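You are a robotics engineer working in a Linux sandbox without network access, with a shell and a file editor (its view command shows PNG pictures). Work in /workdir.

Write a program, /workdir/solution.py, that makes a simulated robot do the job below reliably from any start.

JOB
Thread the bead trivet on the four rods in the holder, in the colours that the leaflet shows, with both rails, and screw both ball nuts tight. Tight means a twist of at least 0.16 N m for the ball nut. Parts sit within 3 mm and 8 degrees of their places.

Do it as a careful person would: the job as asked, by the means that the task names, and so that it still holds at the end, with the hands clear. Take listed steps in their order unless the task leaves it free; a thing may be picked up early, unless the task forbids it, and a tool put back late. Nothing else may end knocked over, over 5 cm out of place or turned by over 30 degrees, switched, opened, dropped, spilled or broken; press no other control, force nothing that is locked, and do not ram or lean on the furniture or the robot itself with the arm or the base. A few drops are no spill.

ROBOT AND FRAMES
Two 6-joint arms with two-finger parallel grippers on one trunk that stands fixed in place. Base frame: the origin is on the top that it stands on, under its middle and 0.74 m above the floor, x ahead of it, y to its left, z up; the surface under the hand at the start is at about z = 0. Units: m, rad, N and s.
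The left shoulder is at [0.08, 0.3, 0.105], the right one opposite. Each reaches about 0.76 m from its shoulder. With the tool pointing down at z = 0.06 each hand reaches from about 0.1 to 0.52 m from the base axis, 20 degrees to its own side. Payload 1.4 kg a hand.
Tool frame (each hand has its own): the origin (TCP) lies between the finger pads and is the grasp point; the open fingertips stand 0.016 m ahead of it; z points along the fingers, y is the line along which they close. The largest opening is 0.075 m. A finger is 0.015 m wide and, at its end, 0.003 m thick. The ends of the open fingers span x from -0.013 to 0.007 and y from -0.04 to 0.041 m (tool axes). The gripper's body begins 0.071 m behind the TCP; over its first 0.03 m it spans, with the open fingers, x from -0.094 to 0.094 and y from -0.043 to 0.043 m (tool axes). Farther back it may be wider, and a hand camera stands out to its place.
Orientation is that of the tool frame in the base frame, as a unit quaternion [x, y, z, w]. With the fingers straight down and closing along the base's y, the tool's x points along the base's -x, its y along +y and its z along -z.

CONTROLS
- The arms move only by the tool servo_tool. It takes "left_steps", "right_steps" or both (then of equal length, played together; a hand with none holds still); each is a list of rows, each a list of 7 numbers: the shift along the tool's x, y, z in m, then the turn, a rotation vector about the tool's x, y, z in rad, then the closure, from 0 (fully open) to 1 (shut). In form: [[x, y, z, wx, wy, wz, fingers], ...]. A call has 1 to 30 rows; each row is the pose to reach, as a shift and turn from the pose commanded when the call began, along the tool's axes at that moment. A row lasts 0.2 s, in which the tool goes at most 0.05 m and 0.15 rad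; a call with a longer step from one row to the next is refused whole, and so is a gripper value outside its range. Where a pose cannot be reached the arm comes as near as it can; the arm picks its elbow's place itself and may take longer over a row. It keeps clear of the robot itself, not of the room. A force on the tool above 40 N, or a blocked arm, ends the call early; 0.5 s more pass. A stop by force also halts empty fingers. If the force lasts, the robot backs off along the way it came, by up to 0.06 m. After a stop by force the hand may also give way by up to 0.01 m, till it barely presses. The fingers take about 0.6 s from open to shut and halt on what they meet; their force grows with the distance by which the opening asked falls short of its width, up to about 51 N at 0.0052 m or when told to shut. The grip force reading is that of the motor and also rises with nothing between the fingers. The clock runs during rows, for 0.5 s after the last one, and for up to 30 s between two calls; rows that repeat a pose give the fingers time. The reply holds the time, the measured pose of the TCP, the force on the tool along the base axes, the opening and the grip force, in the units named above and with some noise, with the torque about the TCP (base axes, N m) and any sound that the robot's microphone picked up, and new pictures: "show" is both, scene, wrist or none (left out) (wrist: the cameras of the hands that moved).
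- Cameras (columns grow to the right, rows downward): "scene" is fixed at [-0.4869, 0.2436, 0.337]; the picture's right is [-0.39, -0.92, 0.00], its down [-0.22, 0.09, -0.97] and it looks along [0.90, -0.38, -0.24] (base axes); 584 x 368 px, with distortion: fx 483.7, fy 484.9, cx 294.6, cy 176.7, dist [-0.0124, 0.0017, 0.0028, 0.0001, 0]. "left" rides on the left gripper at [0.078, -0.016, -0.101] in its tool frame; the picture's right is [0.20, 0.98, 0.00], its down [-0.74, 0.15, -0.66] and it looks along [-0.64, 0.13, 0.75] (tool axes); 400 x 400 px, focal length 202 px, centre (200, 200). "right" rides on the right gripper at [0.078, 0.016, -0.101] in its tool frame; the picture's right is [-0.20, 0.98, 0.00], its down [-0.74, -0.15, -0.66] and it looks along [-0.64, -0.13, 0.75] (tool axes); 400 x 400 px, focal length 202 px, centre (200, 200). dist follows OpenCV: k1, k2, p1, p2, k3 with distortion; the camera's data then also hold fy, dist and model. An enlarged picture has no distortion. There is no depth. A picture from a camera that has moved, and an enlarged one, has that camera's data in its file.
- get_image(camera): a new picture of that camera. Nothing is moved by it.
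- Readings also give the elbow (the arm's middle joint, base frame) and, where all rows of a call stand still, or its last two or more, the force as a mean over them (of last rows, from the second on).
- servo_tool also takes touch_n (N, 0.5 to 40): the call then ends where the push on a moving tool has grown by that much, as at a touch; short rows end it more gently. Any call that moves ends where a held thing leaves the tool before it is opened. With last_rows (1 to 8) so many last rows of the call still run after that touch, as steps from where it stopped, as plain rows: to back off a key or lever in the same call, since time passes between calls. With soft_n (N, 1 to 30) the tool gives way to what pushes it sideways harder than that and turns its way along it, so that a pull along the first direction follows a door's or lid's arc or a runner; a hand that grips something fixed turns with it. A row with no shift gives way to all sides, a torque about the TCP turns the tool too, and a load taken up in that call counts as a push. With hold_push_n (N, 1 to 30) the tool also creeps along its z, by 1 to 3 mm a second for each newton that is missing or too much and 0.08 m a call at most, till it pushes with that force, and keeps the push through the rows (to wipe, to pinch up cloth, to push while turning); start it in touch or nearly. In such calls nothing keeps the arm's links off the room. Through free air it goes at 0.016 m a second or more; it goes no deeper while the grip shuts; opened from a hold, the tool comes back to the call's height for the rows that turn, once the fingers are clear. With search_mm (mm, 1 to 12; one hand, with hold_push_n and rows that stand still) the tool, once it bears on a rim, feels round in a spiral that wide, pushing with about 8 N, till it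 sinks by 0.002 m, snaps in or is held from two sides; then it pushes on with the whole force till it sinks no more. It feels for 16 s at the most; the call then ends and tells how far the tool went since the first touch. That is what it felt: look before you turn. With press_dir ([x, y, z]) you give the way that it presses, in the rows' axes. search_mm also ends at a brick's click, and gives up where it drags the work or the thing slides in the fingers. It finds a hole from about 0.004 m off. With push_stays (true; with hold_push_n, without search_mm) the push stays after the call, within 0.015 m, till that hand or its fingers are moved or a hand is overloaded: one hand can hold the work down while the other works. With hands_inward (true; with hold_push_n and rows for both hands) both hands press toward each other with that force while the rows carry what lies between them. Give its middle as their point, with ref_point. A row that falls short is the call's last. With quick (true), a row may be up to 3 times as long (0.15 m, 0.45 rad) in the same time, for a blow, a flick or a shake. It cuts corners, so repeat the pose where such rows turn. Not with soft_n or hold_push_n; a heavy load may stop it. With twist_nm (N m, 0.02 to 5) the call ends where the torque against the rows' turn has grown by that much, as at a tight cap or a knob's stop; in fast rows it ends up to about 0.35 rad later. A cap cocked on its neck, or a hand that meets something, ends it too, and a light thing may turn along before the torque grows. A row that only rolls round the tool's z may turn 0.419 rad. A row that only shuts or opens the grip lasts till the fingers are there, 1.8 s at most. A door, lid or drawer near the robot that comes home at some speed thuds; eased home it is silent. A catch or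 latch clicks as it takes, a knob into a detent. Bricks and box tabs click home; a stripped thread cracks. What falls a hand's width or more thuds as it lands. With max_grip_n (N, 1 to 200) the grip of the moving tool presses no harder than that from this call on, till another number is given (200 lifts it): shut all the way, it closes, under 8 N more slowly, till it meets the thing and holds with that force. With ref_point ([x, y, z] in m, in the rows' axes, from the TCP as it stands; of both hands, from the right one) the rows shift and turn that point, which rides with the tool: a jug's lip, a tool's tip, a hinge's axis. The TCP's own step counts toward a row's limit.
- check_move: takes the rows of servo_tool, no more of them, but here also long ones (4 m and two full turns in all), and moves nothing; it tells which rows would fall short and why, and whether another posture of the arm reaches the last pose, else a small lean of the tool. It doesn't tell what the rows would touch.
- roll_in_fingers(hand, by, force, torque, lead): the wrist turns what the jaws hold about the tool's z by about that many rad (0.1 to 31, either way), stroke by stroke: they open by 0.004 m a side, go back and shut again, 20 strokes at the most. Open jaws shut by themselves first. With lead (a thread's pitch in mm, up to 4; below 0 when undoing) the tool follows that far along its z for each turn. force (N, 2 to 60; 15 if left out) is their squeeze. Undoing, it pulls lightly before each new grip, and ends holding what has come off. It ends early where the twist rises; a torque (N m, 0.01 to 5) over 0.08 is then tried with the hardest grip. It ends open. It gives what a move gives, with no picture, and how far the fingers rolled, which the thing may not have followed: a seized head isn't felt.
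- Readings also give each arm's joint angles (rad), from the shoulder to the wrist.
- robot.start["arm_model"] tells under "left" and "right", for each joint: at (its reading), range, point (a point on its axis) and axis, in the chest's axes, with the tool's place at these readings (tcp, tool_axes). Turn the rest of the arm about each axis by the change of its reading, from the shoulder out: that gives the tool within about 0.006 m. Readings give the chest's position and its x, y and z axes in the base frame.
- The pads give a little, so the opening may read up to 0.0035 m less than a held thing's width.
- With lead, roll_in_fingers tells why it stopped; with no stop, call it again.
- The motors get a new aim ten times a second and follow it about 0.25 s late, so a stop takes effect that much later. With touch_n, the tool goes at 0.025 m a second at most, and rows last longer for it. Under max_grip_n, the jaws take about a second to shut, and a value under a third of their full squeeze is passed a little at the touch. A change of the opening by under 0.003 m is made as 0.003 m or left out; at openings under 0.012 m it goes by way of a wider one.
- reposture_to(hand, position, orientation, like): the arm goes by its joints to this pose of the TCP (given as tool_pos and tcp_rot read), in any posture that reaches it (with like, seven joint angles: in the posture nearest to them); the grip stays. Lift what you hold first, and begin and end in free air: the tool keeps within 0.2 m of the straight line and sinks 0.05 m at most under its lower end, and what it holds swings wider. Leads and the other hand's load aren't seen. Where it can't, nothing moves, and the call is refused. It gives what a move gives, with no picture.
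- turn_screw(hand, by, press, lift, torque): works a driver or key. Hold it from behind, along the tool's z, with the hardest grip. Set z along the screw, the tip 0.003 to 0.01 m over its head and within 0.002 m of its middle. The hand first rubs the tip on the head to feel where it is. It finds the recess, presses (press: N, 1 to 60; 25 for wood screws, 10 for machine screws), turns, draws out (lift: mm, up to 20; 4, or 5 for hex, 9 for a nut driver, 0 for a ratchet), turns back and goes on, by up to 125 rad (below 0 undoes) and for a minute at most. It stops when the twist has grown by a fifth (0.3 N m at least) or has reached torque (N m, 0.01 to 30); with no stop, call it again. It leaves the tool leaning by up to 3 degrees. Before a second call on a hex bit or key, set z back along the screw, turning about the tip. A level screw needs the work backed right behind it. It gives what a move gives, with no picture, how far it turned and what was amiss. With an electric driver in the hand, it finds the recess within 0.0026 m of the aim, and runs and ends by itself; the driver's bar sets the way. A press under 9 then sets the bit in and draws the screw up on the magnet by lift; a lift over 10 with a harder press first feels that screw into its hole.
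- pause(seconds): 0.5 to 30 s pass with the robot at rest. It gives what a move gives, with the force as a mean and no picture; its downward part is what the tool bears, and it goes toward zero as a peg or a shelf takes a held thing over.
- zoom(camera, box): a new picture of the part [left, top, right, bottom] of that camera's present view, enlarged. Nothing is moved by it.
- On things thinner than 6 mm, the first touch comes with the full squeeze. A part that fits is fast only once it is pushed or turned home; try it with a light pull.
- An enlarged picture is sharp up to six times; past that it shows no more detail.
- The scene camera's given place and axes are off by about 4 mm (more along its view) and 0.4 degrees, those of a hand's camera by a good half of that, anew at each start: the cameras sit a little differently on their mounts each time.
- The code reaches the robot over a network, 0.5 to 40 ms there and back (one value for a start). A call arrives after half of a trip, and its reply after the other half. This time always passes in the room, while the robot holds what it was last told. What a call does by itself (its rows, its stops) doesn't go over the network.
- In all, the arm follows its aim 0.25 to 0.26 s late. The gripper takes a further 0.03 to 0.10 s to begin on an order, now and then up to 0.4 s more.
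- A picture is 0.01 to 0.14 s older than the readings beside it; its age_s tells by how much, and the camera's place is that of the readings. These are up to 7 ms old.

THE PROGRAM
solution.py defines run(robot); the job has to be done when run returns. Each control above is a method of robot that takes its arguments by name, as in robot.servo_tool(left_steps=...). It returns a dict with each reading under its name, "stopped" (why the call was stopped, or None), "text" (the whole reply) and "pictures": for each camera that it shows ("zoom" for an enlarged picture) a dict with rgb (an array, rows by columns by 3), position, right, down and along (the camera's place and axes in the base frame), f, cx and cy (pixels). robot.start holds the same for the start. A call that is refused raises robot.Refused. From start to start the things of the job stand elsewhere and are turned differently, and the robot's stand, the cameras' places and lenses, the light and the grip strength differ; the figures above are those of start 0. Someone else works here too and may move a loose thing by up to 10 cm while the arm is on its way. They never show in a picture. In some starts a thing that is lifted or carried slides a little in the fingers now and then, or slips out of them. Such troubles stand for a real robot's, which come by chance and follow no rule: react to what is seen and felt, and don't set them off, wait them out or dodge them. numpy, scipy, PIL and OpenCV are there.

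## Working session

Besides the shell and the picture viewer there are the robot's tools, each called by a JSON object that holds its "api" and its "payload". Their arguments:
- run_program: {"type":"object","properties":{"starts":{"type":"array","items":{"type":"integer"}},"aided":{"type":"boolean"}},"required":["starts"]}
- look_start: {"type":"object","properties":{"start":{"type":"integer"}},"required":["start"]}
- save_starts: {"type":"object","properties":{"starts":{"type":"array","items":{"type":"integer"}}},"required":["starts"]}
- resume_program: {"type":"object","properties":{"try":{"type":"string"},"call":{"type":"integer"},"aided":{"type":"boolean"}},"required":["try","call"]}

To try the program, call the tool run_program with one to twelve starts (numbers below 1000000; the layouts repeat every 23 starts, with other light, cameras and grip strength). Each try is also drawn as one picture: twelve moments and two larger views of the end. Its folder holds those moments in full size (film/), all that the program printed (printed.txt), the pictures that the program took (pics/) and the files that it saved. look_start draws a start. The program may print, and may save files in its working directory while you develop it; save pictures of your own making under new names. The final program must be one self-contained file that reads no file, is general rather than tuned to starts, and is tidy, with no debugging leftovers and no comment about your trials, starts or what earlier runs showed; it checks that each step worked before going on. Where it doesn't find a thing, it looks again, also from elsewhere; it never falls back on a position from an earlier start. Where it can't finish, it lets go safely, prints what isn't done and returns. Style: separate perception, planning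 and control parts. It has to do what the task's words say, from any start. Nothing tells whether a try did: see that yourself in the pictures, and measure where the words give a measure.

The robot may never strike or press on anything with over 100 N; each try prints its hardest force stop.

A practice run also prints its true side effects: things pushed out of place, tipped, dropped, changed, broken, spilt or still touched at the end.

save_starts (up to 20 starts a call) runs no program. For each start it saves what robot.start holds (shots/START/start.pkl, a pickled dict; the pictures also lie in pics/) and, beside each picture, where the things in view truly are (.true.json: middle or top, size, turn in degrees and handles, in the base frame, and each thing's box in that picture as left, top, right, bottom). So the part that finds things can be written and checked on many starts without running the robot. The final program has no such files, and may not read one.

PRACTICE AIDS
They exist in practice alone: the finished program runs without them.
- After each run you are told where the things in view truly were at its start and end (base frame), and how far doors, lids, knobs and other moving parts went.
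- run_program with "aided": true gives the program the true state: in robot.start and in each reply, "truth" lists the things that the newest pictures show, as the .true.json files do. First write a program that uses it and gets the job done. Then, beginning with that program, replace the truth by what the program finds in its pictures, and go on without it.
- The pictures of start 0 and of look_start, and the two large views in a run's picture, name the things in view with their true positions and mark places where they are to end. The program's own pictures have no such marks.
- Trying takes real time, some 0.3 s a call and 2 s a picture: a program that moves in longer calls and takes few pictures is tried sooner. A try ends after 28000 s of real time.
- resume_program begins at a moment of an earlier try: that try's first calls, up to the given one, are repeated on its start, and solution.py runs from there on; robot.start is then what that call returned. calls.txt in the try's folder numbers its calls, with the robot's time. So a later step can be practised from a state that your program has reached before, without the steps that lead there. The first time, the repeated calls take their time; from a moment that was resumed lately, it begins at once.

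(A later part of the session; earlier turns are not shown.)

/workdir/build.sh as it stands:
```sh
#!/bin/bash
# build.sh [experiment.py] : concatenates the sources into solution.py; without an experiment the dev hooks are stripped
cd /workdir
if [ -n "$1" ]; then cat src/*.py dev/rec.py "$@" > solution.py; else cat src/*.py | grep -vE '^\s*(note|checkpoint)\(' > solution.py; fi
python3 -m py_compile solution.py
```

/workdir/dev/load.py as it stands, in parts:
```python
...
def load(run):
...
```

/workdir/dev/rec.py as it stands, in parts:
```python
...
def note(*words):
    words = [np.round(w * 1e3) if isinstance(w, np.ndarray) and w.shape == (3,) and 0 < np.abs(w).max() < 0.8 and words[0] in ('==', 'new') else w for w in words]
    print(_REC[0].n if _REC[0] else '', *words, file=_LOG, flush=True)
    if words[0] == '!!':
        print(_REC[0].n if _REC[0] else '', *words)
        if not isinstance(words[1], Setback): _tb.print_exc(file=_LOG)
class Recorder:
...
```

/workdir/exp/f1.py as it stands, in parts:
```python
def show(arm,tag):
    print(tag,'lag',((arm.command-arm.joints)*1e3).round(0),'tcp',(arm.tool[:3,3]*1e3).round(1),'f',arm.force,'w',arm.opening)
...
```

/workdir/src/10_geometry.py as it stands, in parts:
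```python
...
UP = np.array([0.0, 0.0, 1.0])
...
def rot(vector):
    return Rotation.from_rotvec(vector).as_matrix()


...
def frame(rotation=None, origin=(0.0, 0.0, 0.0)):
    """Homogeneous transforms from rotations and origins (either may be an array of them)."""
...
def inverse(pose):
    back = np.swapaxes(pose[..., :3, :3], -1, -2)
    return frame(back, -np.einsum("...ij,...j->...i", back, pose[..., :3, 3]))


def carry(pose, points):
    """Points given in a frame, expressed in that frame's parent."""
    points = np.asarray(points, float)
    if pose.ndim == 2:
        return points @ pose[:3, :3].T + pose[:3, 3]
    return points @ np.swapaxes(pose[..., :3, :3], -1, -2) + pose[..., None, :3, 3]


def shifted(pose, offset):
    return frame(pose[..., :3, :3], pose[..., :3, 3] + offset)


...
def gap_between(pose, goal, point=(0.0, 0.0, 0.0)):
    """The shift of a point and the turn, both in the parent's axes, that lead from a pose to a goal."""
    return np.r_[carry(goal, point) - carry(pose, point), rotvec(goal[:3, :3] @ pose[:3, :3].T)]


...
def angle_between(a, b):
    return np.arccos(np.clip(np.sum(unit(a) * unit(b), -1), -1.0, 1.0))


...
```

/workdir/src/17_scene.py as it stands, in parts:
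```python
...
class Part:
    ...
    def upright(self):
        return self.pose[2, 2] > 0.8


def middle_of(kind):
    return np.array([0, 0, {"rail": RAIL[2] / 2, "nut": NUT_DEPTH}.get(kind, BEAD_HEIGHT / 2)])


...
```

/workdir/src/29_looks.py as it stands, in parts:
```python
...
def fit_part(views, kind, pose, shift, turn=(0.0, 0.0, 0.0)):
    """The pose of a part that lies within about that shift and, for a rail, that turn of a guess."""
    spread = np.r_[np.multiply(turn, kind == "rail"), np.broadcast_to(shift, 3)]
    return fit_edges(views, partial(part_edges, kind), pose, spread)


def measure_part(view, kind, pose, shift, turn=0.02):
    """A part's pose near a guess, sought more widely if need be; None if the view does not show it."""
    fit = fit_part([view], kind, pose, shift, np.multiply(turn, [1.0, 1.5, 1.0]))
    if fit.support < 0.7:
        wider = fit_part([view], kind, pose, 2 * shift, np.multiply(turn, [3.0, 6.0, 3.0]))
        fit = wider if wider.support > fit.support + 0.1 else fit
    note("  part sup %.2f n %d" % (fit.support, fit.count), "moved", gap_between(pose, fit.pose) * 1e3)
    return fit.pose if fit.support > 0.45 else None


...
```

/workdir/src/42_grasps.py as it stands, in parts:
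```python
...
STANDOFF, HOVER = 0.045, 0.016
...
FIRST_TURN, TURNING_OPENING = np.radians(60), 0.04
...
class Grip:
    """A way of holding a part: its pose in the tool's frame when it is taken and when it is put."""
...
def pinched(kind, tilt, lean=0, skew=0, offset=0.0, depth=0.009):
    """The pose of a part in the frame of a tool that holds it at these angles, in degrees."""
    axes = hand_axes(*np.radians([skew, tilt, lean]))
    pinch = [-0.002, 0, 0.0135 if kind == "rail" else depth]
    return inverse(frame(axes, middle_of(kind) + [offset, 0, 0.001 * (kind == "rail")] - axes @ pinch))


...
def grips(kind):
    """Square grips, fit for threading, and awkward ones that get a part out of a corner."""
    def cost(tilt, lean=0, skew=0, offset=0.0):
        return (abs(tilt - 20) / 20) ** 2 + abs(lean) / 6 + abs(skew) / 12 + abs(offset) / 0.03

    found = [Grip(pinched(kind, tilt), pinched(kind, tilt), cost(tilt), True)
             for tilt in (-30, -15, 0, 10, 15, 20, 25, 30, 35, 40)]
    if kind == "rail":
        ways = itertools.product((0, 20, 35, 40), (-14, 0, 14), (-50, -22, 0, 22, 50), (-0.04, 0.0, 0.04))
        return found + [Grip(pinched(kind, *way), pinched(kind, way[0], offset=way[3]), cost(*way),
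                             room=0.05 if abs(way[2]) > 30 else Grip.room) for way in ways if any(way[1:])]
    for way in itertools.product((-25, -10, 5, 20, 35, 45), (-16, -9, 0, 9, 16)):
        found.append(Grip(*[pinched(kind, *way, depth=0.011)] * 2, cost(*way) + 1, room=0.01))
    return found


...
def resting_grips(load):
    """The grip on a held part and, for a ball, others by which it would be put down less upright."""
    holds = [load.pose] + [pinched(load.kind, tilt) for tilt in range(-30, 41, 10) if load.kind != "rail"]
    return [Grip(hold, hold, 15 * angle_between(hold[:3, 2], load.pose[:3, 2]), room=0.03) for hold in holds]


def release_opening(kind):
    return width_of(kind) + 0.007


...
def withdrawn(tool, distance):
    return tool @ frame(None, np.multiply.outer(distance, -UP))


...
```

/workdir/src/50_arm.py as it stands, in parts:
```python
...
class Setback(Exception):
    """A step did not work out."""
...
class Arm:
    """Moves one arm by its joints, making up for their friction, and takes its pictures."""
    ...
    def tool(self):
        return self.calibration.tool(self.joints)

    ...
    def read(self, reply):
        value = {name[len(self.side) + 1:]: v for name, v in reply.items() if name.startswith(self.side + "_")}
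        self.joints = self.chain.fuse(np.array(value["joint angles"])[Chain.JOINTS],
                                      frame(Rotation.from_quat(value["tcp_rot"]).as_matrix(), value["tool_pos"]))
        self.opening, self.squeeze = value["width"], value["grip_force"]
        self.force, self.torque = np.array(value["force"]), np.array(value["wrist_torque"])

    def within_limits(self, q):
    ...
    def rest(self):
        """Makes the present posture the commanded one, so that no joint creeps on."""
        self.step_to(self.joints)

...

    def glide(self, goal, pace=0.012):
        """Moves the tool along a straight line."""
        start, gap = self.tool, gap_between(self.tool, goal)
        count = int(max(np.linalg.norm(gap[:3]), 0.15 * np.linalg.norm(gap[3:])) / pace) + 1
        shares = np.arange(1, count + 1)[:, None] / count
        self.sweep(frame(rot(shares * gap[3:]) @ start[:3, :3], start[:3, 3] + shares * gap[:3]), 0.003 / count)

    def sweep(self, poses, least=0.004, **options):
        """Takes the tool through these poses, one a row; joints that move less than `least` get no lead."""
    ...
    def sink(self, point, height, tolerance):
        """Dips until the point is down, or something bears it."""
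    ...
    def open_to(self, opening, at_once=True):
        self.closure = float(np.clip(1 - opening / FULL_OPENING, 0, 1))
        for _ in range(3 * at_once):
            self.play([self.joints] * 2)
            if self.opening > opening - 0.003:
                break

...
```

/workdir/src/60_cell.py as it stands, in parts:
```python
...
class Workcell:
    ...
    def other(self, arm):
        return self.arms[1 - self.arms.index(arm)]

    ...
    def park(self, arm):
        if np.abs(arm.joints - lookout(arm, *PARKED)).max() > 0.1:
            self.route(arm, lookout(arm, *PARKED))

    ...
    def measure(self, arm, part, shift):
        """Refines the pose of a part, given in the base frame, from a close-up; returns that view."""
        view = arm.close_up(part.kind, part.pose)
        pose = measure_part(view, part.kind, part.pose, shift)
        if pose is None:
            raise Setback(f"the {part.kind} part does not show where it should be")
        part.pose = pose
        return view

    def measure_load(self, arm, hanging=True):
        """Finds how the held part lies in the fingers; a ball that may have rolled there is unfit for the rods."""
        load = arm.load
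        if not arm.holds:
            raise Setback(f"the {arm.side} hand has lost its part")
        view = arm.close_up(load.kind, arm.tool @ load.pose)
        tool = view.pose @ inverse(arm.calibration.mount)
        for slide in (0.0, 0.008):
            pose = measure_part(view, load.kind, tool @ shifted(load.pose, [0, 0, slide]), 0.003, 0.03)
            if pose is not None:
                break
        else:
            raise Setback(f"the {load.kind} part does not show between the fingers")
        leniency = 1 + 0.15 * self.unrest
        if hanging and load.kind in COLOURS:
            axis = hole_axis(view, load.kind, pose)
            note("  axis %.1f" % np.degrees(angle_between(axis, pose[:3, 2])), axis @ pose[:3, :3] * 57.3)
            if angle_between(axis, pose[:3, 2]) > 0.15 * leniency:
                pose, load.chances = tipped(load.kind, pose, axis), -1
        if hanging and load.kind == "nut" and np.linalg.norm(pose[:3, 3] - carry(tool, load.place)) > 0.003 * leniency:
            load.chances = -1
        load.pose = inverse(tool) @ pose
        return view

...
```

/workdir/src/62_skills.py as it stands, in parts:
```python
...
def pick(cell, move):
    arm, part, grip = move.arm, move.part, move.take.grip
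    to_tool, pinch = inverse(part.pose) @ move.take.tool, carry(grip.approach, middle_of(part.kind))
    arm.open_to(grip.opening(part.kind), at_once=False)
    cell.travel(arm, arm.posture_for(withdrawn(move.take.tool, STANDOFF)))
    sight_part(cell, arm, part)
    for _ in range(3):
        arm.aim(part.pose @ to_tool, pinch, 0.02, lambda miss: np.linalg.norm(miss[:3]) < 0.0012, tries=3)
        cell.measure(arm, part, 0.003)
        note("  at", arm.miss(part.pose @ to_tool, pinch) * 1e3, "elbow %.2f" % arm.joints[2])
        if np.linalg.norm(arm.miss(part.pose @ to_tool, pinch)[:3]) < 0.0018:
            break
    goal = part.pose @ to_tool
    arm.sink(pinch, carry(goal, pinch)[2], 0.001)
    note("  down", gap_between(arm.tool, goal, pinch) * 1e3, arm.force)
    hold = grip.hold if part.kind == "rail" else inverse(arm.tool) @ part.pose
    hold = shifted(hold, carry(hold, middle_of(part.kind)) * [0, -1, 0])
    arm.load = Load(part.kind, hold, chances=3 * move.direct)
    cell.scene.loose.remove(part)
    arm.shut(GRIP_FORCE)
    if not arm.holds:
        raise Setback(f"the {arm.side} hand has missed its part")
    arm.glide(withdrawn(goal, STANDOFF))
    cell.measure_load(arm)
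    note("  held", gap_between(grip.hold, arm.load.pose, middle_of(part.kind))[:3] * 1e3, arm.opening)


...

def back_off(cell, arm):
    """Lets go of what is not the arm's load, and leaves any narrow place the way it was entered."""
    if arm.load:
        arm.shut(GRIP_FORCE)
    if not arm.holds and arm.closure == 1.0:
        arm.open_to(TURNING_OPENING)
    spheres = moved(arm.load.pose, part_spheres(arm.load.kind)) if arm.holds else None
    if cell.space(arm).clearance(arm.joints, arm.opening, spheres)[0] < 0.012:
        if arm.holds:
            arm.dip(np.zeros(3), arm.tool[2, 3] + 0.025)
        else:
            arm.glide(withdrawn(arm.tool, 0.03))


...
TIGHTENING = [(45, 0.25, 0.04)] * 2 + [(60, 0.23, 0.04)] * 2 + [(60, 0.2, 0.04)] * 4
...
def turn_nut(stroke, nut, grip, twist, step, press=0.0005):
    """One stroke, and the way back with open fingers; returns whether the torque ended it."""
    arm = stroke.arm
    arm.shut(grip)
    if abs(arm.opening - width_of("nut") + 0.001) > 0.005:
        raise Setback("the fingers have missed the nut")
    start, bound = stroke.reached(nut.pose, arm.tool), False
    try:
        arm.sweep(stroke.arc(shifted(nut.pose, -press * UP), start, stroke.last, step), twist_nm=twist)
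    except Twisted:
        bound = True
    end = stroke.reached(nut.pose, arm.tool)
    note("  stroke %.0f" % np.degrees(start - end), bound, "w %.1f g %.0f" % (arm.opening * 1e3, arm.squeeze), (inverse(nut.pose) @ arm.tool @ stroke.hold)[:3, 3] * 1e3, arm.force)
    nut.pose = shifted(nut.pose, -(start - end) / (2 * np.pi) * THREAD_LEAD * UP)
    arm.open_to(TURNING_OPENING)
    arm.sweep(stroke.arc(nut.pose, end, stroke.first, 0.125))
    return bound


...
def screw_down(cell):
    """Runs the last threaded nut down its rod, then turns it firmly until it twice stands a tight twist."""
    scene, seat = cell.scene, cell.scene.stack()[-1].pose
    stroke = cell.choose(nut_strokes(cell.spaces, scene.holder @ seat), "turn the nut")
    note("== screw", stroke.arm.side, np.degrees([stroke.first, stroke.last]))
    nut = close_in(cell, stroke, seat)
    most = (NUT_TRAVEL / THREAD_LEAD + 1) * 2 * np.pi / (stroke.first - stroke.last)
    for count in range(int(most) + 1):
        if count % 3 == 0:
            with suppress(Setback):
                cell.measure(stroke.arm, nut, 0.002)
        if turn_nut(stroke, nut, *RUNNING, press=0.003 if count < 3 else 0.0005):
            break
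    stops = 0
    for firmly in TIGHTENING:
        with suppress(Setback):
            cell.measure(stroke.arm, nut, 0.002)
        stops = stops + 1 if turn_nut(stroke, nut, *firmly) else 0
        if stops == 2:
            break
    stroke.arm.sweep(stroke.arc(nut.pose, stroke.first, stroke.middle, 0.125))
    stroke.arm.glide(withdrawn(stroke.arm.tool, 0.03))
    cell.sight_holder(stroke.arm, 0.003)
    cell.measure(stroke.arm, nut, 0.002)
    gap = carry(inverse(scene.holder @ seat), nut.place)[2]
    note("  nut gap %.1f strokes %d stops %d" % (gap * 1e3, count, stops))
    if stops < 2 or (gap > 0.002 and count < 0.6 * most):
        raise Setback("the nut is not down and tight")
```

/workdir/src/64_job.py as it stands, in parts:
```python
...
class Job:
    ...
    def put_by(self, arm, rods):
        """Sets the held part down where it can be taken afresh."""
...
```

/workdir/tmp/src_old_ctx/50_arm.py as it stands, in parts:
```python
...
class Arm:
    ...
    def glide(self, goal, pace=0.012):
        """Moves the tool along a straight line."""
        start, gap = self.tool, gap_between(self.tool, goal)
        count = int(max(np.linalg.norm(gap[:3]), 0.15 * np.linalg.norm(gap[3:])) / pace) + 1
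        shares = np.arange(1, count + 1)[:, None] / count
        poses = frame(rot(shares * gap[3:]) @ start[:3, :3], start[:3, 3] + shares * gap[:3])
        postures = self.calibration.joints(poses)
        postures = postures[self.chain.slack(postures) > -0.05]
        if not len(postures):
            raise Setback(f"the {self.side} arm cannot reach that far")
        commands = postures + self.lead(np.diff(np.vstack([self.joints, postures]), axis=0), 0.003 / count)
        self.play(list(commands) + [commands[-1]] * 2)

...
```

```bash
cd /workdir && python3 - <<'E'
def sub(f,a,b):
    s=open(f).read(); assert s.count(a)==1,(f,a,s.count(a)); open(f,'w').write(s.replace(a,b))
sub('src/29_looks.py','''def measure_part(view, kind, pose, shift, turn=0.02):
    """A part's pose near a guess, sought more widely if need be; None if the view does not show it."""
    fit = fit_part([view], kind, pose, shift, np.multiply(turn, [1.0, 1.5, 1.0]))
    if fit.support < 0.7:
        wider = fit_part([view], kind, pose, 2 * shift, np.multiply(turn, [3.0, 6.0, 3.0]))
        fit = wider if wider.support > fit.support + 0.1 else fit
    note("  part sup %.2f n %d" % (fit.support, fit.count), "moved", gap_between(pose, fit.pose) * 1e3)
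''','''def measure_part(view, kind, guesses, shift, turn=0.02):
    """A part's pose near the first guess, else sought more widely round each; None if it does not show."""
    fit = fit_part([view], kind, guesses[0], shift, np.multiply(turn, [1.0, 1.5, 1.0]))
    for guess in guesses:
        if fit.support < 0.7:
            wider = fit_part([view], kind, guess, 2 * shift, np.multiply(turn, [3.0, 6.0, 3.0]))
            fit = wider if wider.support > fit.support + 0.1 else fit
    note("  part sup %.2f n %d" % (fit.support, fit.count), "moved", gap_between(guesses[0], fit.pose) * 1e3)
''')
sub('src/60_cell.py','pose = measure_part(view, part.kind, part.pose, shift)','pose = measure_part(view, part.kind, [part.pose], shift)')
sub('src/60_cell.py','''        for slide in (0.0, 0.008):
            pose = measure_part(view, load.kind, tool @ shifted(load.pose, [0, 0, slide]), 0.003, 0.03)
            if pose is not None:
                break
        else:
''','''        guesses = [tool @ shifted(load.pose, [0, 0, slide]) for slide in (0.0, 0.008)]
        pose = measure_part(view, load.kind, guesses, 0.003, 0.03)
        if pose is None:
''')
sub('src/42_grasps.py','''    """The grip on a held part and, for a ball, others by which it would be put down less upright."""
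    holds = [load.pose] + [pinched(load.kind, tilt) for tilt in range(-30, 41, 10) if load.kind != "rail"]
    return [Grip(hold, hold, 15 * angle_between(hold[:3, 2], load.pose[:3, 2]), room=0.03) for hold in holds]
''','''    """The grip on a held part, then square ones by which it would be put down less upright."""
    offset, weight = (carry(inverse(load.pose), 0.0135 * UP)[0], 50) if load.kind == "rail" else (0.0, 15)
    holds = [pinched(load.kind, tilt, offset=offset) for tilt in range(-30, 41, 10)] + [load.pose]
    found = [Grip(hold, hold, weight * angle_between(hold[:3, 2], load.pose[:3, 2]), room=0.03) for hold in holds]
    return sorted(found, key=lambda grip: grip.cost)
''')
sub('src/62_skills.py','''    if kind == "rail":
        goal = put.part @ inverse(arm.load.pose)
''','')
sub('src/62_skills.py','''    arm.sink(pinch, carry(goal, pinch)[2], 0.001)
    note("  down", gap_between(arm.tool, goal, pinch) * 1e3, arm.force)
    hold = grip.hold if part.kind == "rail" else inverse(arm.tool) @ part.pose
''','''    arm.sink(pinch, carry(goal, pinch)[2], 0.001)
    note("  down", gap_between(arm.tool, goal, pinch) * 1e3, arm.force)
    if part.kind == "rail" and not grip.direct:
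        # Leaning jaws meet the table early when they are wide; half shut, they go deeper.
        arm.open_to(release_opening("rail"))
        arm.sink(pinch, carry(goal, pinch)[2], 0.001)
        note("  deeper", gap_between(arm.tool, goal, pinch) * 1e3, arm.force, arm.opening * 1e3)
    hold = grip.hold if part.kind == "rail" else inverse(arm.tool) @ part.pose
''')
sub('src/62_skills.py','''    """One stroke, and the way back with open fingers; returns whether the torque ended it."""''',
'''    """One stroke, and the way back with open fingers; returns after what turn the torque ended it, or inf."""''')
sub('src/62_skills.py','''    return bound
''','''    return start - end if bound else np.inf
''')
sub('src/62_skills.py','''press=0.003 if count < 3 else 0.0005):
            break
    stops = 0
    for firmly in TIGHTENING:
        with suppress(Setback):
            cell.measure(stroke.arm, nut, 0.002)
        stops = stops + 1 if turn_nut(stroke, nut, *firmly) else 0
        if stops == 2:
            break
''','''press=0.003 if count < 3 else 0.0005) < np.inf:
            break
    stops = 0
    for firmly in TIGHTENING:
        with suppress(Setback):
            cell.measure(stroke.arm, nut, 0.002)
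        turn = turn_nut(stroke, nut, *firmly)
        stops = stops + 1 if turn < np.inf else 0
        if stops >= 2 and turn < 0.35:
            break
''')
sub('src/62_skills.py','''then turns it firmly until it twice stands a tight twist."""''','''then turns it firmly until it stands a tight twist at once."""''')
E
grep -n "measure_part" -r src dev tmp/plan_all.py | head; grep -n "def open_to" -A8 src/50_arm.py; grep -h "down \[" runs/02[45]*/log.txt | awk '{print}' | sed 's/\[/ /g;s/\]/ /g' | awk '{print $5}' | sort -n | awk '{a[NR]=$1} END{print NR,a[1],a[int(NR*.05)],a[int(NR/2)],a[int(NR*.95)],a[NR]}'; grep -h -A12 "== rail.*False" runs/02[345]*/log.txt | grep -E "==|down|held|part sup" | cut -c1-120 | head -90
```

```text
src/29_looks.py:21:def measure_part(view, kind, guesses, shift, turn=0.02):
src/60_cell.py:157:        pose = measure_part(view, part.kind, [part.pose], shift)
src/60_cell.py:171:        pose = measure_part(view, load.kind, guesses, 0.003, 0.03)
202:    def open_to(self, opening, at_once=True):
203-        self.closure = float(np.clip(1 - opening / FULL_OPENING, 0, 1))
204-        for _ in range(3 * at_once):
205-            self.play([self.joints] * 2)
206-            if self.opening > opening - 0.003:
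207-                break
208-
209-    def shut(self, force):
210-        self.closure = 1.0
262 -5.5 -1. 0.1 1.6 2.2
296 == rail [0, 1, 2, 3] right [ 255. -145.    0.] False 2.5
299 == rail [0, 1, 2, 3] right [ 281. -136.   -5.] True 3.5
302   part sup 0.97 n 135 moved [ 0.3  0.1 -0.3 21.7  4.3  1.4]
304   part sup 0.96 n 135 moved [ 0.6 -2.  -0.1 -0.3  1.7 -3.3]
310   down [-0.5 -0.2 -0.5 -4.5  3.  -1.8] [-1.1 -1.8  0.3]
313   part sup 0.95 n 79 moved [-0.5 -0.2  0.5 -2.2  3.3  4.5]
313   held [ 0.1 -0.  -0.7] 0.0176
716 == rail [0, 1, 2, 3] left [631. 265.   0.] False 7.1
719   part sup 0.99 n 135 moved [-0.3  0.4  0.1 -6.2 12.3  3.7]
721   part sup 0.93 n 135 moved [-0.6 -3.5  0.3 -0.3  3.2 -3.6]
728   down [ 0.5 -0.4  0.2  2.  -0.8  0.8] [-2.6  0.   1.8]
731   part sup 0.93 n 87 moved [-0.1  0.2 -2.3 -3.7  7.   1.2]
731   held [1.5 0.  1.7] 0.0172
731 == put by left [270. -90.   0.] 5.9
733   part sup 0.95 n 87 moved [-0.  -0.   0.   0.  -1.1 -0.6]
738 == rail [0, 1, 2, 3] right [270. -90.   0.] True 5.6
656 == rail [0, 1, 2, 3] right [ 284. -209.    0.] False 5.6
659   part sup 0.96 n 135 moved [-0.6  0.3  0.9 20.   6.5 -1.4]
661   part sup 1.00 n 135 moved [-0.2  0.1 -0.6  0.1  2.5  1.2]
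665   down [ 0.4 -0.4  0.3  1.7 -6.1 -0.4] [-0.6  0.1 -0.1]
669   part sup 0.98 n 87 moved [  1.    0.1   0.8   0.7 -10.1   7.4]
669   held [-1.1  0.  -0.5] 0.0176
669 == put by right [ 150. -150.    0.] 5.4
671   part sup 1.00 n 88 moved [ 0.  -0.3 -1.2 -7.7 -1.6  0.6]
675 == rail [0, 1, 2, 3] left [ 150. -150.    0.] True 5.1
366 == rail [0, 1, 2, 3] left [209. 209.   0.] False 3.4
370   part sup 0.95 n 135 moved [  0.2   0.1  -0.2  11.  -10.1   0.4]
372   part sup 0.91 n 135 moved [  0.1  -0.4  -0.3 -14.5   8.1   1.7]
379   down [ 0.9 -1.2  0.2 -7.1 -2.5 -2.2] [-0.8  0.4  0.2]
383   part sup 0.88 n 90 moved [  1.3  -1.5   0.1 -14.6  -2.5  -2.9]
383   held [-1.9 -0.1 -0.1] 0.0174
383 == put by left [300.  90.   0.] 1.7
385   part sup 0.88 n 90 moved [-0.   0.   0.1  1.6  0.   0. ]
389 == rail [0, 1, 2, 3] left [300.  90.   0.] True 1.6
768 == rail [0, 1, 2, 3] left [601. 210.   0.] False 6.0
771   part sup 0.97 n 135 moved [ -0.2  -0.2  -0.1 -12.6  16.2   0.4]
773   part sup 0.89 n 135 moved [-0.2 -3.3  0.2  6.5 -4.7 -5.4]
785   down [ 1.3 -1.1 -0.1 -0.1 -2.5 -0.4] [1.1 0.6 1.3]
788   part sup 0.97 n 87 moved [ 1.  -1.3  0.7 -6.4  0.5 -1.8]
788   held [-1.7 -0.  -0. ] 0.0175
788 == put by left [210. 150.   0.] 5.6
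790   part sup 0.92 n 87 moved [ 0.  -0.1 -0.1 -0.7  0.3 -0.5]
794 == rail [0, 1, 2, 3] right [210. 150.   0.] True 5.4
784 == rail [0, 1, 2, 3] right [ 667. -251.    0.] False 6.3
787   part sup 1.00 n 135 moved [ 0.3 -0.2 -0.7  9.7  2.8 -2. ]
789   part sup 0.00 n 129 moved [ 0.1 -0.  -0.8 -0.5 -1.1 -0.5]
790 == rail [0, 1, 2, 3] right [ 682. -252.   -5.] False 7.0
830 == rail [0, 1, 2, 3] right [ 664. -256.    0.] False 8.4
833   part sup 0.99 n 135 moved [ 0.8  0.5 -0.6 23.3  6.4  1.5]
835   part sup 0.07 n 135 moved [  2.   -4.5   0.6   0.1 -13.8  16. ]
836 == rail [0, 1, 2, 3] right [ 681. -249.   -5.] False 10.8
839   part sup 0.96 n 135 moved [-0.7 -0.3 -0.9  1.3  2.8 -2.7]
841   part sup 0.94 n 135 moved [ 0.3  3.6 -0.1 -0.3  2.3  6.5]
850   down [ 1.8  0.7 -0.5 -2.5 -3.1 -0. ] [-3.8  0.   3. ]
853   part sup 0.89 n 79 moved [  3.5   1.8  -1.9   2.9 -15.8   3. ]
853   held [-1.9 -0.   3.9] 0.0175
853 == put by right [210.  90.   0.] 5.7
855   part sup 0.96 n 79 moved [  0.1  -0.5  -1.2 -36.1  -7.3  -0.7]
861 == rail [0, 1, 2, 3] left [210.  90.   0.] True 5.7
314 == rail [0, 1, 2, 3] left [295. 194.   0.] False 2.6
318   part sup 0.99 n 135 moved [  0.3   0.3  -0.5 -14.5 -10.6  -0.6]
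320   part sup 0.99 n 135 moved [ 0.4  1.2 -0.1 -2.9 -1.5  4.3]
331   down [-0.   0.6 -0.1  0.1 -7.2  2.1] [-0.1  1.1  1.4]
334   part sup 0.98 n 88 moved [-0.1 -0.1 -0.1  2.3 -5.4 -0.4]
334   held [ 0.2 -0.   0. ] 0.0174
334 == put by left [390.  30.   0.] 2.2
336   part sup 0.94 n 88 moved [ 0.  -0.  -0.  -0.1 -0.2 -0.2]
341 == rail [0, 1, 2, 3] left [390.  30.   0.] True 2.1
714 == rail [0, 1, 2, 3] right [ 645. -213.    0.] False 6.7
718   part sup 1.00 n 116 moved [-0.5  0.2  0.4  2.2  1.2 -0.8]
720   part sup 0.96 n 135 moved [-0.2  0.4  0.2  6.2 -2.9  1.5]
730   down [ 2.   0.9 -0.8  2.1 -2.2  1.1] [-3.7 -1.1 -0.4]
733   part sup 0.94 n 84 moved [ 1.4 -0.3  0.7  4.7 -8.9 -1.7]
733   held [-1.6  0.1  0.1] 0.0174
733 == put by right [420.  30.   0.] 5.8
735   part sup 0.95 n 84 moved [ 0.1  0.   0.   2.  -1.4  0.6]
741 == rail [0, 1, 2, 3] left [420.  30.   0.] True 5.4
671 == rail [0, 1, 2, 3] right [ 655. -147.    0.] False 8.5
674   part sup 0.98 n 135 moved [-0.3  0.2  0.1  5.  -2.4  1.6]
676   part sup 0.93 n 135 moved [-0.8  1.3 -0.3 -3.6  3.4  1.3]
687   down [-1.6 -2.6 -0.5 -1.9  5.9 -2.5] [-2.6 -0.4 -0.1]
691   part sup 0.97 n 80 moved [ 0.2  0.   0.6 -1.8 -2.1  7.6]
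691   held [-0.5  0.  -0.4] 0.0176
691 == put by right [ 180. -150.    0.] 5.9
693   part sup 0.93 n 84 moved [  0.1  -0.3  -2.4 -29.8  -5.4  -7. ]
697 == rail [0, 1, 2, 3] left [ 180. -150.    0.] True 5.2
404 == rail [0, 1, 2, 3] left [264. 180.   0.] False 4.0
408   part sup 0.99 n 135 moved [-0.1  0.2  0.   9.5  9.3 -0.8]
410   part sup 0.92 n 135 moved [  0.6   1.   -0.3 -12.4 -19.6   5.1]
418   down [ 0.6 -0.6  1.4  0.  -4.7 -4.4] [-0.9  1.6 -0.4]
```

```bash
cd /workdir && grep -H "!!" runs/02[2-5]*/log.txt | sed 's/runs\///; s/\/log.txt:/ /' | grep -v "set the rail part down\|take a rail" | cut -c1-150 | awk '{k=$1; $1=""; a[k]=a[k] "\n   " $0} END{for(k in a) print k a[k]}' | head -150; grep -c "^[0-9]* == " runs/02[2-5]*/log.txt | tr '\n' ' '
```

```text
025_start33
    161 !! the pink part has rolled in the fingers
    675 !! the purple part has rolled in the fingers
025_start24
    880 !! the nut part is not where it was
024_start16
    114 !! the purple part is not where it was
    155 !! the purple part is not where it was
    535 !! the cream part is not where it was
    703 !! the teal part has rolled in the fingers
    789 !! the rail part does not show where it should be
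    792 !! the rail part is not where it was
    835 !! the rail part does not show where it should be
023_start15
    299 !! the rail part has moved
    314 !! the right arm cannot reach that pose
    317 !! the right arm cannot reach that pose
    320 !! the right arm cannot reach that pose
    346 !! the right arm cannot reach that pose
    348 !! the right arm cannot reach that pose
    350 !! the right arm cannot reach that pose
    481 !! the cream part is not where it was
    1030 !! the left arm cannot reach that pose
    1031 !! the left arm cannot reach that pose
023_start16
    271 !! the pink part has not gone onto its rod
    293 !! the pink part is not where it was
    318 !! the pink part lies another way up
    426 !! the left hand has missed its part
    483 !! the left hand has missed its part
    540 !! the left hand has missed its part
    597 !! the left hand has missed its part
    654 !! the left hand has missed its part
    709 !! the rail part does not show between the fingers
    716 !! the rail part does not show between the fingers
    723 !! the rail part does not show between the fingers
    731 !! the rail part does not show between the fingers
    734 !! the rail part does not show between the fingers
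    737 !! the rail part does not show between the fingers
    740 !! the rail part does not show between the fingers
    743 !! the rail part does not show between the fingers
    746 !! the rail part does not show between the fingers
    750 !! the rail part does not show between the fingers
025_start28
    252 !! the pink part is not where it was
024_start1
    113 !! the purple part is not where it was
    696 !! the rail part does not show between the fingers
    772 !! the rail part does not come to rest over its rod
    863 !! the nut part is not where it was
    884 !! the nut part is not on its rod
    925 !! the nut part is not where it was
    965 !! the nut part lies another way up
    989 !! the nut part lies another way up
    1011 !! the nut part lies another way up
    1036 !! the nut part lies another way up
025_start39
    930 !! the nut part is not where it was
    969 !! no clear way was found for the left arm
023_start19
    731 !! the right arm cannot reach that pose
    844 !! the nut part has rolled in the fingers
    903 !! the right arm cannot reach that pose
    903 !! the right arm cannot reach that pose
    903 !! the right arm cannot reach that pose
024_start3
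    503 !! the purple part is not where it was
    644 !! the purple part is not where it was
024_start4
    177 !! the cream part is not where it was
    310 !! the cream part has rolled in the fingers
    611 !! the teal part does not show between the fingers
    795 !! the nut part has moved
024_start5
    251 !! the pink part is not where it was
    366 !! the rail part is not where it was
    698 !! the teal part does not show where it should be
    724 !! the teal part has rolled in the fingers
    797 !! the rail part does not show where it should be
    799 !! the rail part is not where it was
    842 !! the right arm cannot reach that pose
    1079 !! the nut part has not gone onto its rod
    1108 !! the nut part has not gone onto its rod
    1117 !! the holder does not show where it should be
    1130 !! the nut part does not show where it should be
    1134 !! the nut part does not show where it should be
    1137 !! the nut part does not show where it should be
    1139 !! the nut part is not where it was
    1141 !! the nut part is not where it was
024_start10
    183 !! the cream part is not where it was
024_start13
    452 !! the cream part is not where it was
023_start4
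    104 !! no clear way was found for the left arm
    209 !! no clear way was found for the left arm
    209 !! no clear way was found for the left arm
    209 !! no clear way was found for the left arm
    209 !! no clear way was found for the left arm
    209 !! no clear way was found for the left arm
    209 !! no clear way was found for the left arm
    209 !! no clear way was found for the left arm
    209 !! no clear way was found for the left arm
    249 !! no clear way was found for the left arm
    249 !! no clear way was found for the left arm
    249 !! no clear way was found for the left arm
    249 !! no clear way was found for the left arm
    249 !! no clear way was found for the left arm
    249 !! no clear way was found for the left arm
    249 !! no clear way was found for the left arm
    249 !! no clear way was found for the left arm
    249 !! no clear way was found for the left arm
    249 !! no clear way was found for the left arm
    249 !! no clear way was found for the left arm
    249 !! no clear way was found for the left arm
    249 !! no clear way was found for the left arm
    249 !! no clear way was found for the left arm
    249 !! no clear way was found for the left arm
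022_start11
    769 !! the nut part is not where it was
    886 !! the left arm was stopped: stopped in row 3 (left hand): the torque grew by the amount asked; the commanded pose is now the measured
runs/022_start11/log.txt:0 runs/023_start15/log.txt:34 runs/023_start16/log.txt:31 runs/023_start19/log.txt:32 runs/023_start4/log.txt:30 runs/024_start1/log.txt:37 runs/024_start10/log.txt:20 runs/024_start13/log.txt:23 runs/024_start16/log.txt:30 runs/024_start3/log.txt:26 runs/024_start4/log.txt:26 runs/024_start5/log.txt:46 runs/024_start6/log.txt:20 runs/025_start24/log.txt:25 runs/025_start28/log.txt:25 runs/025_start33/log.txt:24 runs/025_start39/log.txt:28 
```

```bash
cd /workdir && python3 - <<'E'
def sub(f,a,b):
    s=open(f).read(); assert s.count(a)==1,(f,a,s.count(a)); open(f,'w').write(s.replace(a,b))
sub('src/50_arm.py','def glide(self, goal, pace=0.012):','def glide(self, goal, pace=0.012, **options):')
sub('src/50_arm.py','''        self.sweep(frame(rot(shares * gap[3:]) @ start[:3, :3], start[:3, 3] + shares * gap[:3]), 0.003 / count)
''','''        poses = frame(rot(shares * gap[3:]) @ start[:3, :3], start[:3, 3] + shares * gap[:3])
        self.sweep(poses, 0.003 / count, **options)
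''')
sub('src/50_arm.py','''        self.force, self.torque = np.array(value["force"]), np.array(value["wrist_torque"])
''','''        self.force = np.array(value["force"])
''')
sub('src/62_skills.py','''def back_off(cell, arm):''','''def let_go(arm):
    """Lowers the held part where it is until something bears it, and leaves it there."""
    load, arm.load = arm.load, None
    with suppress(Setback):
        arm.glide(shifted(arm.tool, (middle_of(load.kind) - carry(arm.tool, load.middle)) * UP), touch_n=5)
    arm.open_to(TURNING_OPENING)
    arm.glide(withdrawn(arm.tool, STANDOFF))


def back_off(cell, arm):''')
sub('src/64_job.py','''            for _ in range(3):
                try:
                    if arm.load:
                        self.put_by(arm, self.steps[len(self.threaded)][1])
''','''            for attempt in range(4):
                try:
                    if arm.load and attempt < 2:
                        self.put_by(arm, self.steps[len(self.threaded)][1])
                    elif arm.load:
                        let_go(arm)
''')
E
cat > exp/drops.py <<'E'


# dev: drops are injected in mid-carry to practise the recovery; ends after a few steps
_run, _line_up, _call, _steps = run, line_up, Arm.call, assembly_steps
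_DONE, _ARMED, _RNG = set(), [None], [None]
_DROPS, _LAST = (0, 1, 2, 3, 4, 5), 6
class _Stop(Exception): pass
def _injecting(self, control, **kw):
    key = self.side + '_steps'
    if _ARMED[0] is self and control == 'servo_tool' and len(kw[key]) >= 5:
        _ARMED[0] = None
        k = int(_RNG[0].integers(0, len(kw[key]) - 3))
        kw[key] = kw[key][:k] + [row[:6] + [0.5] for row in kw[key][k:k + 3]]
        self.read(_call(self, control, **kw)); self.rest()
        note('!!', Setback('injected drop near %s' % (self.tool[:3, 3] * 1e3)))
        raise Setback('lost')
    return _call(self, control, **kw)
Arm.call = _injecting
def line_up(cell, arm, rods, entry):
    n = len(cell.scene.threaded)
    if n in _DROPS and n not in _DONE:
        _DONE.add(n); cell.park(cell.other(arm)); _ARMED[0] = arm
    _line_up(cell, arm, rods, entry)
_checkpoint = checkpoint
def checkpoint(job):
    _checkpoint(job)
    if len(job.threaded) >= _LAST: raise _Stop
def run(robot):
    _RNG[0] = np.random.default_rng(int(abs(robot.start['left_tool_pos'][0]) * 1e4))
    try: _run(Recorder(robot))
    except _Stop: print('all', _LAST, 'threaded')
E
./build.sh exp/drops.py
```

```text
(no output)
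```

{"api": "run_program", "payload": {"starts": [40,25,34,30]}}

```text
start 40: the program ran to its end; ended at 671 s after 523 calls; force stops 0; side effects: none; picture: runs/026_start40/film.png
truly, at the start (base frame, m): trivet bead middle [0.597, -0.343, 0.015], turned -37.0 degrees; trivet bead middle [0.173, 0.048, 0.015], turned -43.0 degrees; trivet bead middle [0.289, 0.014, 0.015], turned -43.0 degrees; trivet bead middle [0.511, -0.278, 0.015], turned -37.0 degrees; trivet bead middle [0.21, 0.088, 0.015], turned -43.0 degrees; trivet bead middle [0.134, 0.085, 0.015], turned -43.0 degrees; trivet bead middle [0.252, -0.025, 0.015], turned -43.0 degrees; trivet bead middle [0.521, -0.354, 0.015], turned -37.0 degrees; trivet rail middle [0.371, 0.105, 0.007], turned 130.0 degrees; trivet bead middle [0.64, -0.376, 0.015], turned -37.0 degrees; trivet bead middle [0.213, 0.011, 0.015], turned -43.0 degrees; trivet bead middle [0.17, 0.125, 0.015], turned -43.0 degrees; trivet bead middle [0.554, -0.311, 0.015], turned -37.0 degrees; trivet bead middle [0.607, -0.419, 0.015], turned -37.0 degrees; trivet bead middle [0.478, -0.321, 0.015], turned -37.0 degrees; trivet bead middle [0.564, -0.386, 0.015], turned -37.0 degrees
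truly, at the end (base frame, m): trivet bead middle [0.435, -0.159, 0.035], turned -12.0 degrees; trivet bead middle [0.412, -0.419, 0.012], turned -44.0 degrees; trivet bead middle [0.305, 0.11, 0.012], turned 52.0 degrees; trivet bead middle [0.378, -0.103, 0.035], turned -42.0 degrees; trivet bead middle [0.271, 0.064, 0.015], turned -64.0 degrees; trivet bead middle [0.292, 0.314, 0.012], turned 100.0 degrees; trivet bead middle [0.261, 0.036, 0.015], turned -10.0 degrees; trivet bead middle [0.435, -0.158, 0.056], turned -12.0 degrees; trivet rail middle [0.373, 0.108, 0.007], turned 127.0 degrees; trivet bead middle [0.641, -0.377, 0.015], turned -37.0 degrees; trivet bead middle [0.214, 0.011, 0.015], turned -43.0 degrees; trivet bead middle [0.172, 0.124, 0.015], turned -43.0 degrees; trivet bead middle [0.555, -0.312, 0.015], turned -37.0 degrees; trivet bead middle [0.397, -0.121, 0.035], turned -47.0 degrees; trivet bead middle [0.48, -0.322, 0.015], turned -37.0 degrees; trivet bead middle [0.566, -0.387, 0.015], turned -37.0 degrees
59 !! injected drop near [ 453.5 -222.7  143.8]
64 !! the pink part is not on its rod
150 !! injected drop near [340.7 -91.  250. ]
155 !! the purple part is not on its rod
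196 !! the purple part lies another way up
243 !! injected drop near [ 387.8 -113.3  185.8]
247 !! the purple part is not on its rod
288 !! the purple part lies another way up
291 !! the purple part lies another way up
342 !! injected drop near [368.4 -97.  192.1]
347 !! the pink part is not on its rod
428 !! injected drop near [304.5   6.4 195.3]
433 !! the cream part is not on its rod
518 !! injected drop near [324.4 -68.2 211.8]
all 6 threaded

start 25: the program ran to its end; ended at 611 s after 498 calls; force stops 0; side effects: none; picture: runs/026_start25/film.png
truly, at the start (base frame, m): trivet bead middle [0.34, -0.358, 0.015], turned -91.0 degrees; trivet bead middle [0.288, 0.235, 0.015], turned -84.0 degrees; trivet bead middle [0.353, 0.133, 0.015], turned -84.0 degrees; trivet bead middle [0.342, -0.25, 0.015], turned -91.0 degrees; trivet bead middle [0.342, 0.24, 0.015], turned -84.0 degrees; trivet bead middle [0.283, 0.288, 0.015], turned -84.0 degrees; trivet bead middle [0.287, -0.303, 0.015], turned -91.0 degrees; trivet rail middle [0.492, 0.228, 0.007], turned -84.0 degrees; trivet bead middle [0.339, -0.412, 0.015], turned -91.0 degrees; trivet bead middle [0.294, 0.181, 0.015], turned -84.0 degrees; trivet bead middle [0.336, 0.294, 0.015], turned -84.0 degrees; trivet bead middle [0.341, -0.304, 0.015], turned -91.0 degrees; trivet bead middle [0.285, -0.411, 0.015], turned -91.0 degrees; trivet bead middle [0.288, -0.249, 0.015], turned -91.0 degrees; trivet bead middle [0.286, -0.357, 0.015], turned -91.0 degrees; trivet bead middle [0.347, 0.187, 0.015], turned -84.0 degrees
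truly, at the end (base frame, m): trivet bead middle [0.345, -0.04, 0.035], turned -34.0 degrees; trivet bead middle [0.288, 0.235, 0.015], turned -85.0 degrees; trivet bead middle [0.346, -0.093, 0.035], turned -82.0 degrees; trivet bead middle [0.345, -0.119, 0.035], turned -43.0 degrees; trivet bead middle [0.342, 0.24, 0.015], turned -84.0 degrees; trivet bead middle [0.357, 0.177, 0.016], turned -81.0 degrees; trivet bead middle [0.308, 0.219, 0.015], turned 141.0 degrees; trivet bead middle [0.287, -0.303, 0.015], turned -91.0 degrees; trivet rail middle [0.492, 0.228, 0.007], turned -84.0 degrees; trivet bead middle [0.339, -0.412, 0.015], turned -91.0 degrees; trivet bead middle [-0.005, -0.308, 0.012], turned 8.0 degrees; trivet bead middle [0.336, 0.294, 0.015], turned -84.0 degrees; trivet bead middle [0.341, -0.304, 0.015], turned -91.0 degrees; trivet bead middle [0.285, -0.411, 0.015], turned -91.0 degrees; trivet bead middle [0.288, -0.249, 0.015], turned -91.0 degrees; trivet bead middle [0.286, -0.357, 0.015], turned -91.0 degrees
60 !! injected drop near [315.9 -24.6 216.4]
65 !! the pink part is not on its rod
153 !! injected drop near [367.2  66.9 136.3]
158 !! the purple part is not on its rod
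258 !! injected drop near [372.7  63.4 167.7]
263 !! the purple part is not on its rod
347 !! injected drop near [370.  119.  178.6]
352 !! the pink part is not on its rod
417 !! the pink part has not gone onto its rod
434 !! the pink part has not gone onto its rod
473 !! injected drop near [ 343.6 -120.8  184.9]
493 !! injected drop near [391.  107.  151.2]
all 6 threaded

start 34: the program ran to its end; ended at 1054 s after 633 calls; force stops 0; side effects: none; picture: runs/026_start34/film.png
truly, at the start (base frame, m): trivet bead middle [0.188, 0.069, 0.015], turned -119.0 degrees; trivet bead middle [0.439, 0.368, 0.015], turned -143.0 degrees; trivet bead middle [0.385, 0.26, 0.015], turned -143.0 degrees; trivet bead middle [0.241, 0.163, 0.015], turned -119.0 degrees; trivet bead middle [0.471, 0.325, 0.015], turned -143.0 degrees; trivet bead middle [0.482, 0.4, 0.015], turned -143.0 degrees; trivet bead middle [0.352, 0.303, 0.015], turned -143.0 degrees; trivet bead middle [0.167, 0.142, 0.015], turned -119.0 degrees; trivet rail middle [0.652, 0.259, 0.007], turned -114.0 degrees; trivet bead middle [0.162, 0.022, 0.015], turned -119.0 degrees; trivet bead middle [0.396, 0.336, 0.015], turned -143.0 degrees; trivet bead middle [0.514, 0.357, 0.015], turned -143.0 degrees; trivet bead middle [0.214, 0.116, 0.015], turned -119.0 degrees; trivet bead middle [0.115, 0.048, 0.015], turned -119.0 degrees; trivet bead middle [0.141, 0.095, 0.015], turned -119.0 degrees; trivet bead middle [0.428, 0.292, 0.015], turned -143.0 degrees
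truly, at the end (base frame, m): trivet bead middle [0.427, 0.152, 0.035], turned -67.0 degrees; trivet bead middle [0.408, 0.133, 0.035], turned -145.0 degrees; trivet bead middle [0.39, 0.115, 0.035], turned -108.0 degrees; trivet bead middle [0.302, -0.028, 0.012], turned 25.0 degrees; trivet bead middle [0.483, 0.225, 0.012], turned -33.0 degrees; trivet bead middle [0.406, 0.436, 0.012], turned -178.0 degrees; trivet bead middle [0.37, 0.095, 0.035], turned -117.0 degrees; trivet bead middle [0.167, 0.142, 0.015], turned -119.0 degrees; trivet rail middle [0.652, 0.259, 0.007], turned -114.0 degrees; trivet bead middle [0.162, 0.022, 0.015], turned -119.0 degrees; trivet bead middle [0.395, 0.335, 0.015], turned -143.0 degrees; trivet bead middle [0.371, 0.096, 0.056], turned -132.0 degrees; trivet bead middle [0.214, 0.116, 0.015], turned -119.0 degrees; trivet bead middle [0.115, 0.048, 0.015], turned -119.0 degrees; trivet bead middle [0.141, 0.095, 0.015], turned -119.0 degrees; trivet bead middle [0.411, 0.293, 0.015], turned -143.0 degrees
96 !! injected drop near [419.3 307.5 164.6]
101 !! the pink part is not on its rod
142 !! the pink part does not show where it should be
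184 !! injected drop near [381.4 233.6 119.5]
189 !! the purple part is not on its rod
270 !! injected drop near [404.7 247.1 108.1]
275 !! the purple part is not on its rod
347 !! the pink part lies another way up
361 !! injected drop near [395.8 147.7 188.9]
366 !! the pink part is not on its rod
407 !! the pink part lies another way up
450 !! injected drop near [384.8 192.9 213.8]
455 !! the cream part is not on its rod
527 !! the pink part lies another way up
530 !! the pink part lies another way up
558 !! the pink part lies another way up
581 !! the pink part lies another way up
585 !! the pink part lies another way up
607 !! the pink part lies another way up
632 !! the pink part lies another way up
Not done: pink on rod 2; pink on rod 3; cream on rod 4; rail on rod 1, 2, 3, 4; teal on rod 1; cream on rod 2; cream on rod 3; teal on rod 4; purple on rod 1; teal on rod 2; teal on rod 3; purple on rod 4; rail on rod 1, 2, 3, 4; nut on rod 1; nut on rod 4; tightening 2 of the nuts (the pink part lies another way up).

start 30: the program ran to its end; ended at 1282 s after 807 calls; force stops 0; side effects: none; picture: runs/026_start30/film.png
truly, at the start (base frame, m): trivet bead middle [0.484, -0.353, 0.015], turned -34.0 degrees; trivet bead middle [0.125, 0.059, 0.015], turned -44.0 degrees; trivet bead middle [0.24, 0.022, 0.015], turned -44.0 degrees; trivet bead middle [0.394, -0.293, 0.015], turned -34.0 degrees; trivet bead middle [0.162, 0.098, 0.015], turned -44.0 degrees; trivet bead middle [0.086, 0.096, 0.015], turned -44.0 degrees; trivet bead middle [0.202, -0.016, 0.015], turned -44.0 degrees; trivet bead middle [0.409, -0.368, 0.015], turned -34.0 degrees; trivet rail middle [0.28, 0.138, 0.007], turned -10.0 degrees; trivet bead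 middle [0.528, -0.384, 0.015], turned -34.0 degrees; trivet bead middle [0.163, 0.021, 0.015], turned -44.0 degrees; trivet bead middle [0.123, 0.135, 0.015], turned -44.0 degrees; trivet bead middle [0.439, -0.323, 0.015], turned -34.0 degrees; trivet bead middle [0.498, -0.428, 0.015], turned -34.0 degrees; trivet bead middle [0.364, -0.337, 0.015], turned -34.0 degrees; trivet bead middle [0.453, -0.398, 0.015], turned -34.0 degrees
truly, at the end (base frame, m): trivet bead middle [0.437, -0.317, 0.016], turned -36.0 degrees; trivet bead middle [0.369, 0.03, 0.012], turned -135.0 degrees; trivet bead middle [0.381, -0.104, 0.035], turned -140.0 degrees; trivet bead middle [0.343, -0.066, 0.035], turned -30.0 degrees; trivet bead middle [0.399, -0.123, 0.056], turned -136.0 degrees; trivet bead middle [0.399, -0.123, 0.035], turned 178.0 degrees; trivet bead middle [0.108, -0.287, 0.011], turned 68.0 degrees; trivet bead middle [0.408, -0.368, 0.015], turned -33.0 degrees; trivet rail middle [0.28, 0.138, 0.007], turned -10.0 degrees; trivet bead middle [0.528, -0.384, 0.015], turned -34.0 degrees; trivet bead middle [0.266, -0.382, 0.012], turned 178.0 degrees; trivet bead middle [0.124, 0.136, 0.015], turned -44.0 degrees; trivet bead middle [0.414, -0.344, 0.015], turned -66.0 degrees; trivet bead middle [0.361, -0.086, 0.035], turned 52.0 degrees; trivet bead middle [0.364, -0.337, 0.015], turned -34.0 degrees; trivet bead middle [0.453, -0.398, 0.015], turned -34.0 degrees
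62 !! injected drop near [301.3 -91.4 195.9]
67 !! the pink part is not on its rod
156 !! injected drop near [331.7 -71.1 206.6]
161 !! the purple part is not on its rod
202 !! the purple part lies another way up
255 !! injected drop near [360.8 -85.9 181.1]
260 !! the purple part is not on its rod
301 !! the purple part lies another way up
351 !! injected drop near [ 424.1 -218.1  159.1]
356 !! the pink part is not on its rod
437 !! injected drop near [ 398.7 -126.9  191.4]
442 !! the cream part is not on its rod
483 !! the cream part lies another way up
519 !! the pink part lies another way up
519 !! no way was found to take a pink part
560 !! the pink part lies another way up
560 !! no way was found to take a pink part
601 !! the pink part lies another way up
601 !! no way was found to take a pink part
642 !! the pink part lies another way up
642 !! no way was found to take a pink part
683 !! the pink part lies another way up
683 !! no way was found to take a pink part
724 !! the pink part lies another way up
724 !! no way was found to take a pink part
765 !! the pink part lies another way up
765 !! no way was found to take a pink part
806 !! the pink part lies another way up
Not done: pink on rod 2; pink on rod 3; cream on rod 4; rail on rod 1, 2, 3, 4; teal on rod 1; cream on rod 2; cream on rod 3; teal on rod 4; purple on rod 1; teal on rod 2; teal on rod 3; purple on rod 4; rail on rod 1, 2, 3, 4; nut on rod 1; nut on rod 4; tightening 2 of the nuts (the pink part lies another way up).
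```

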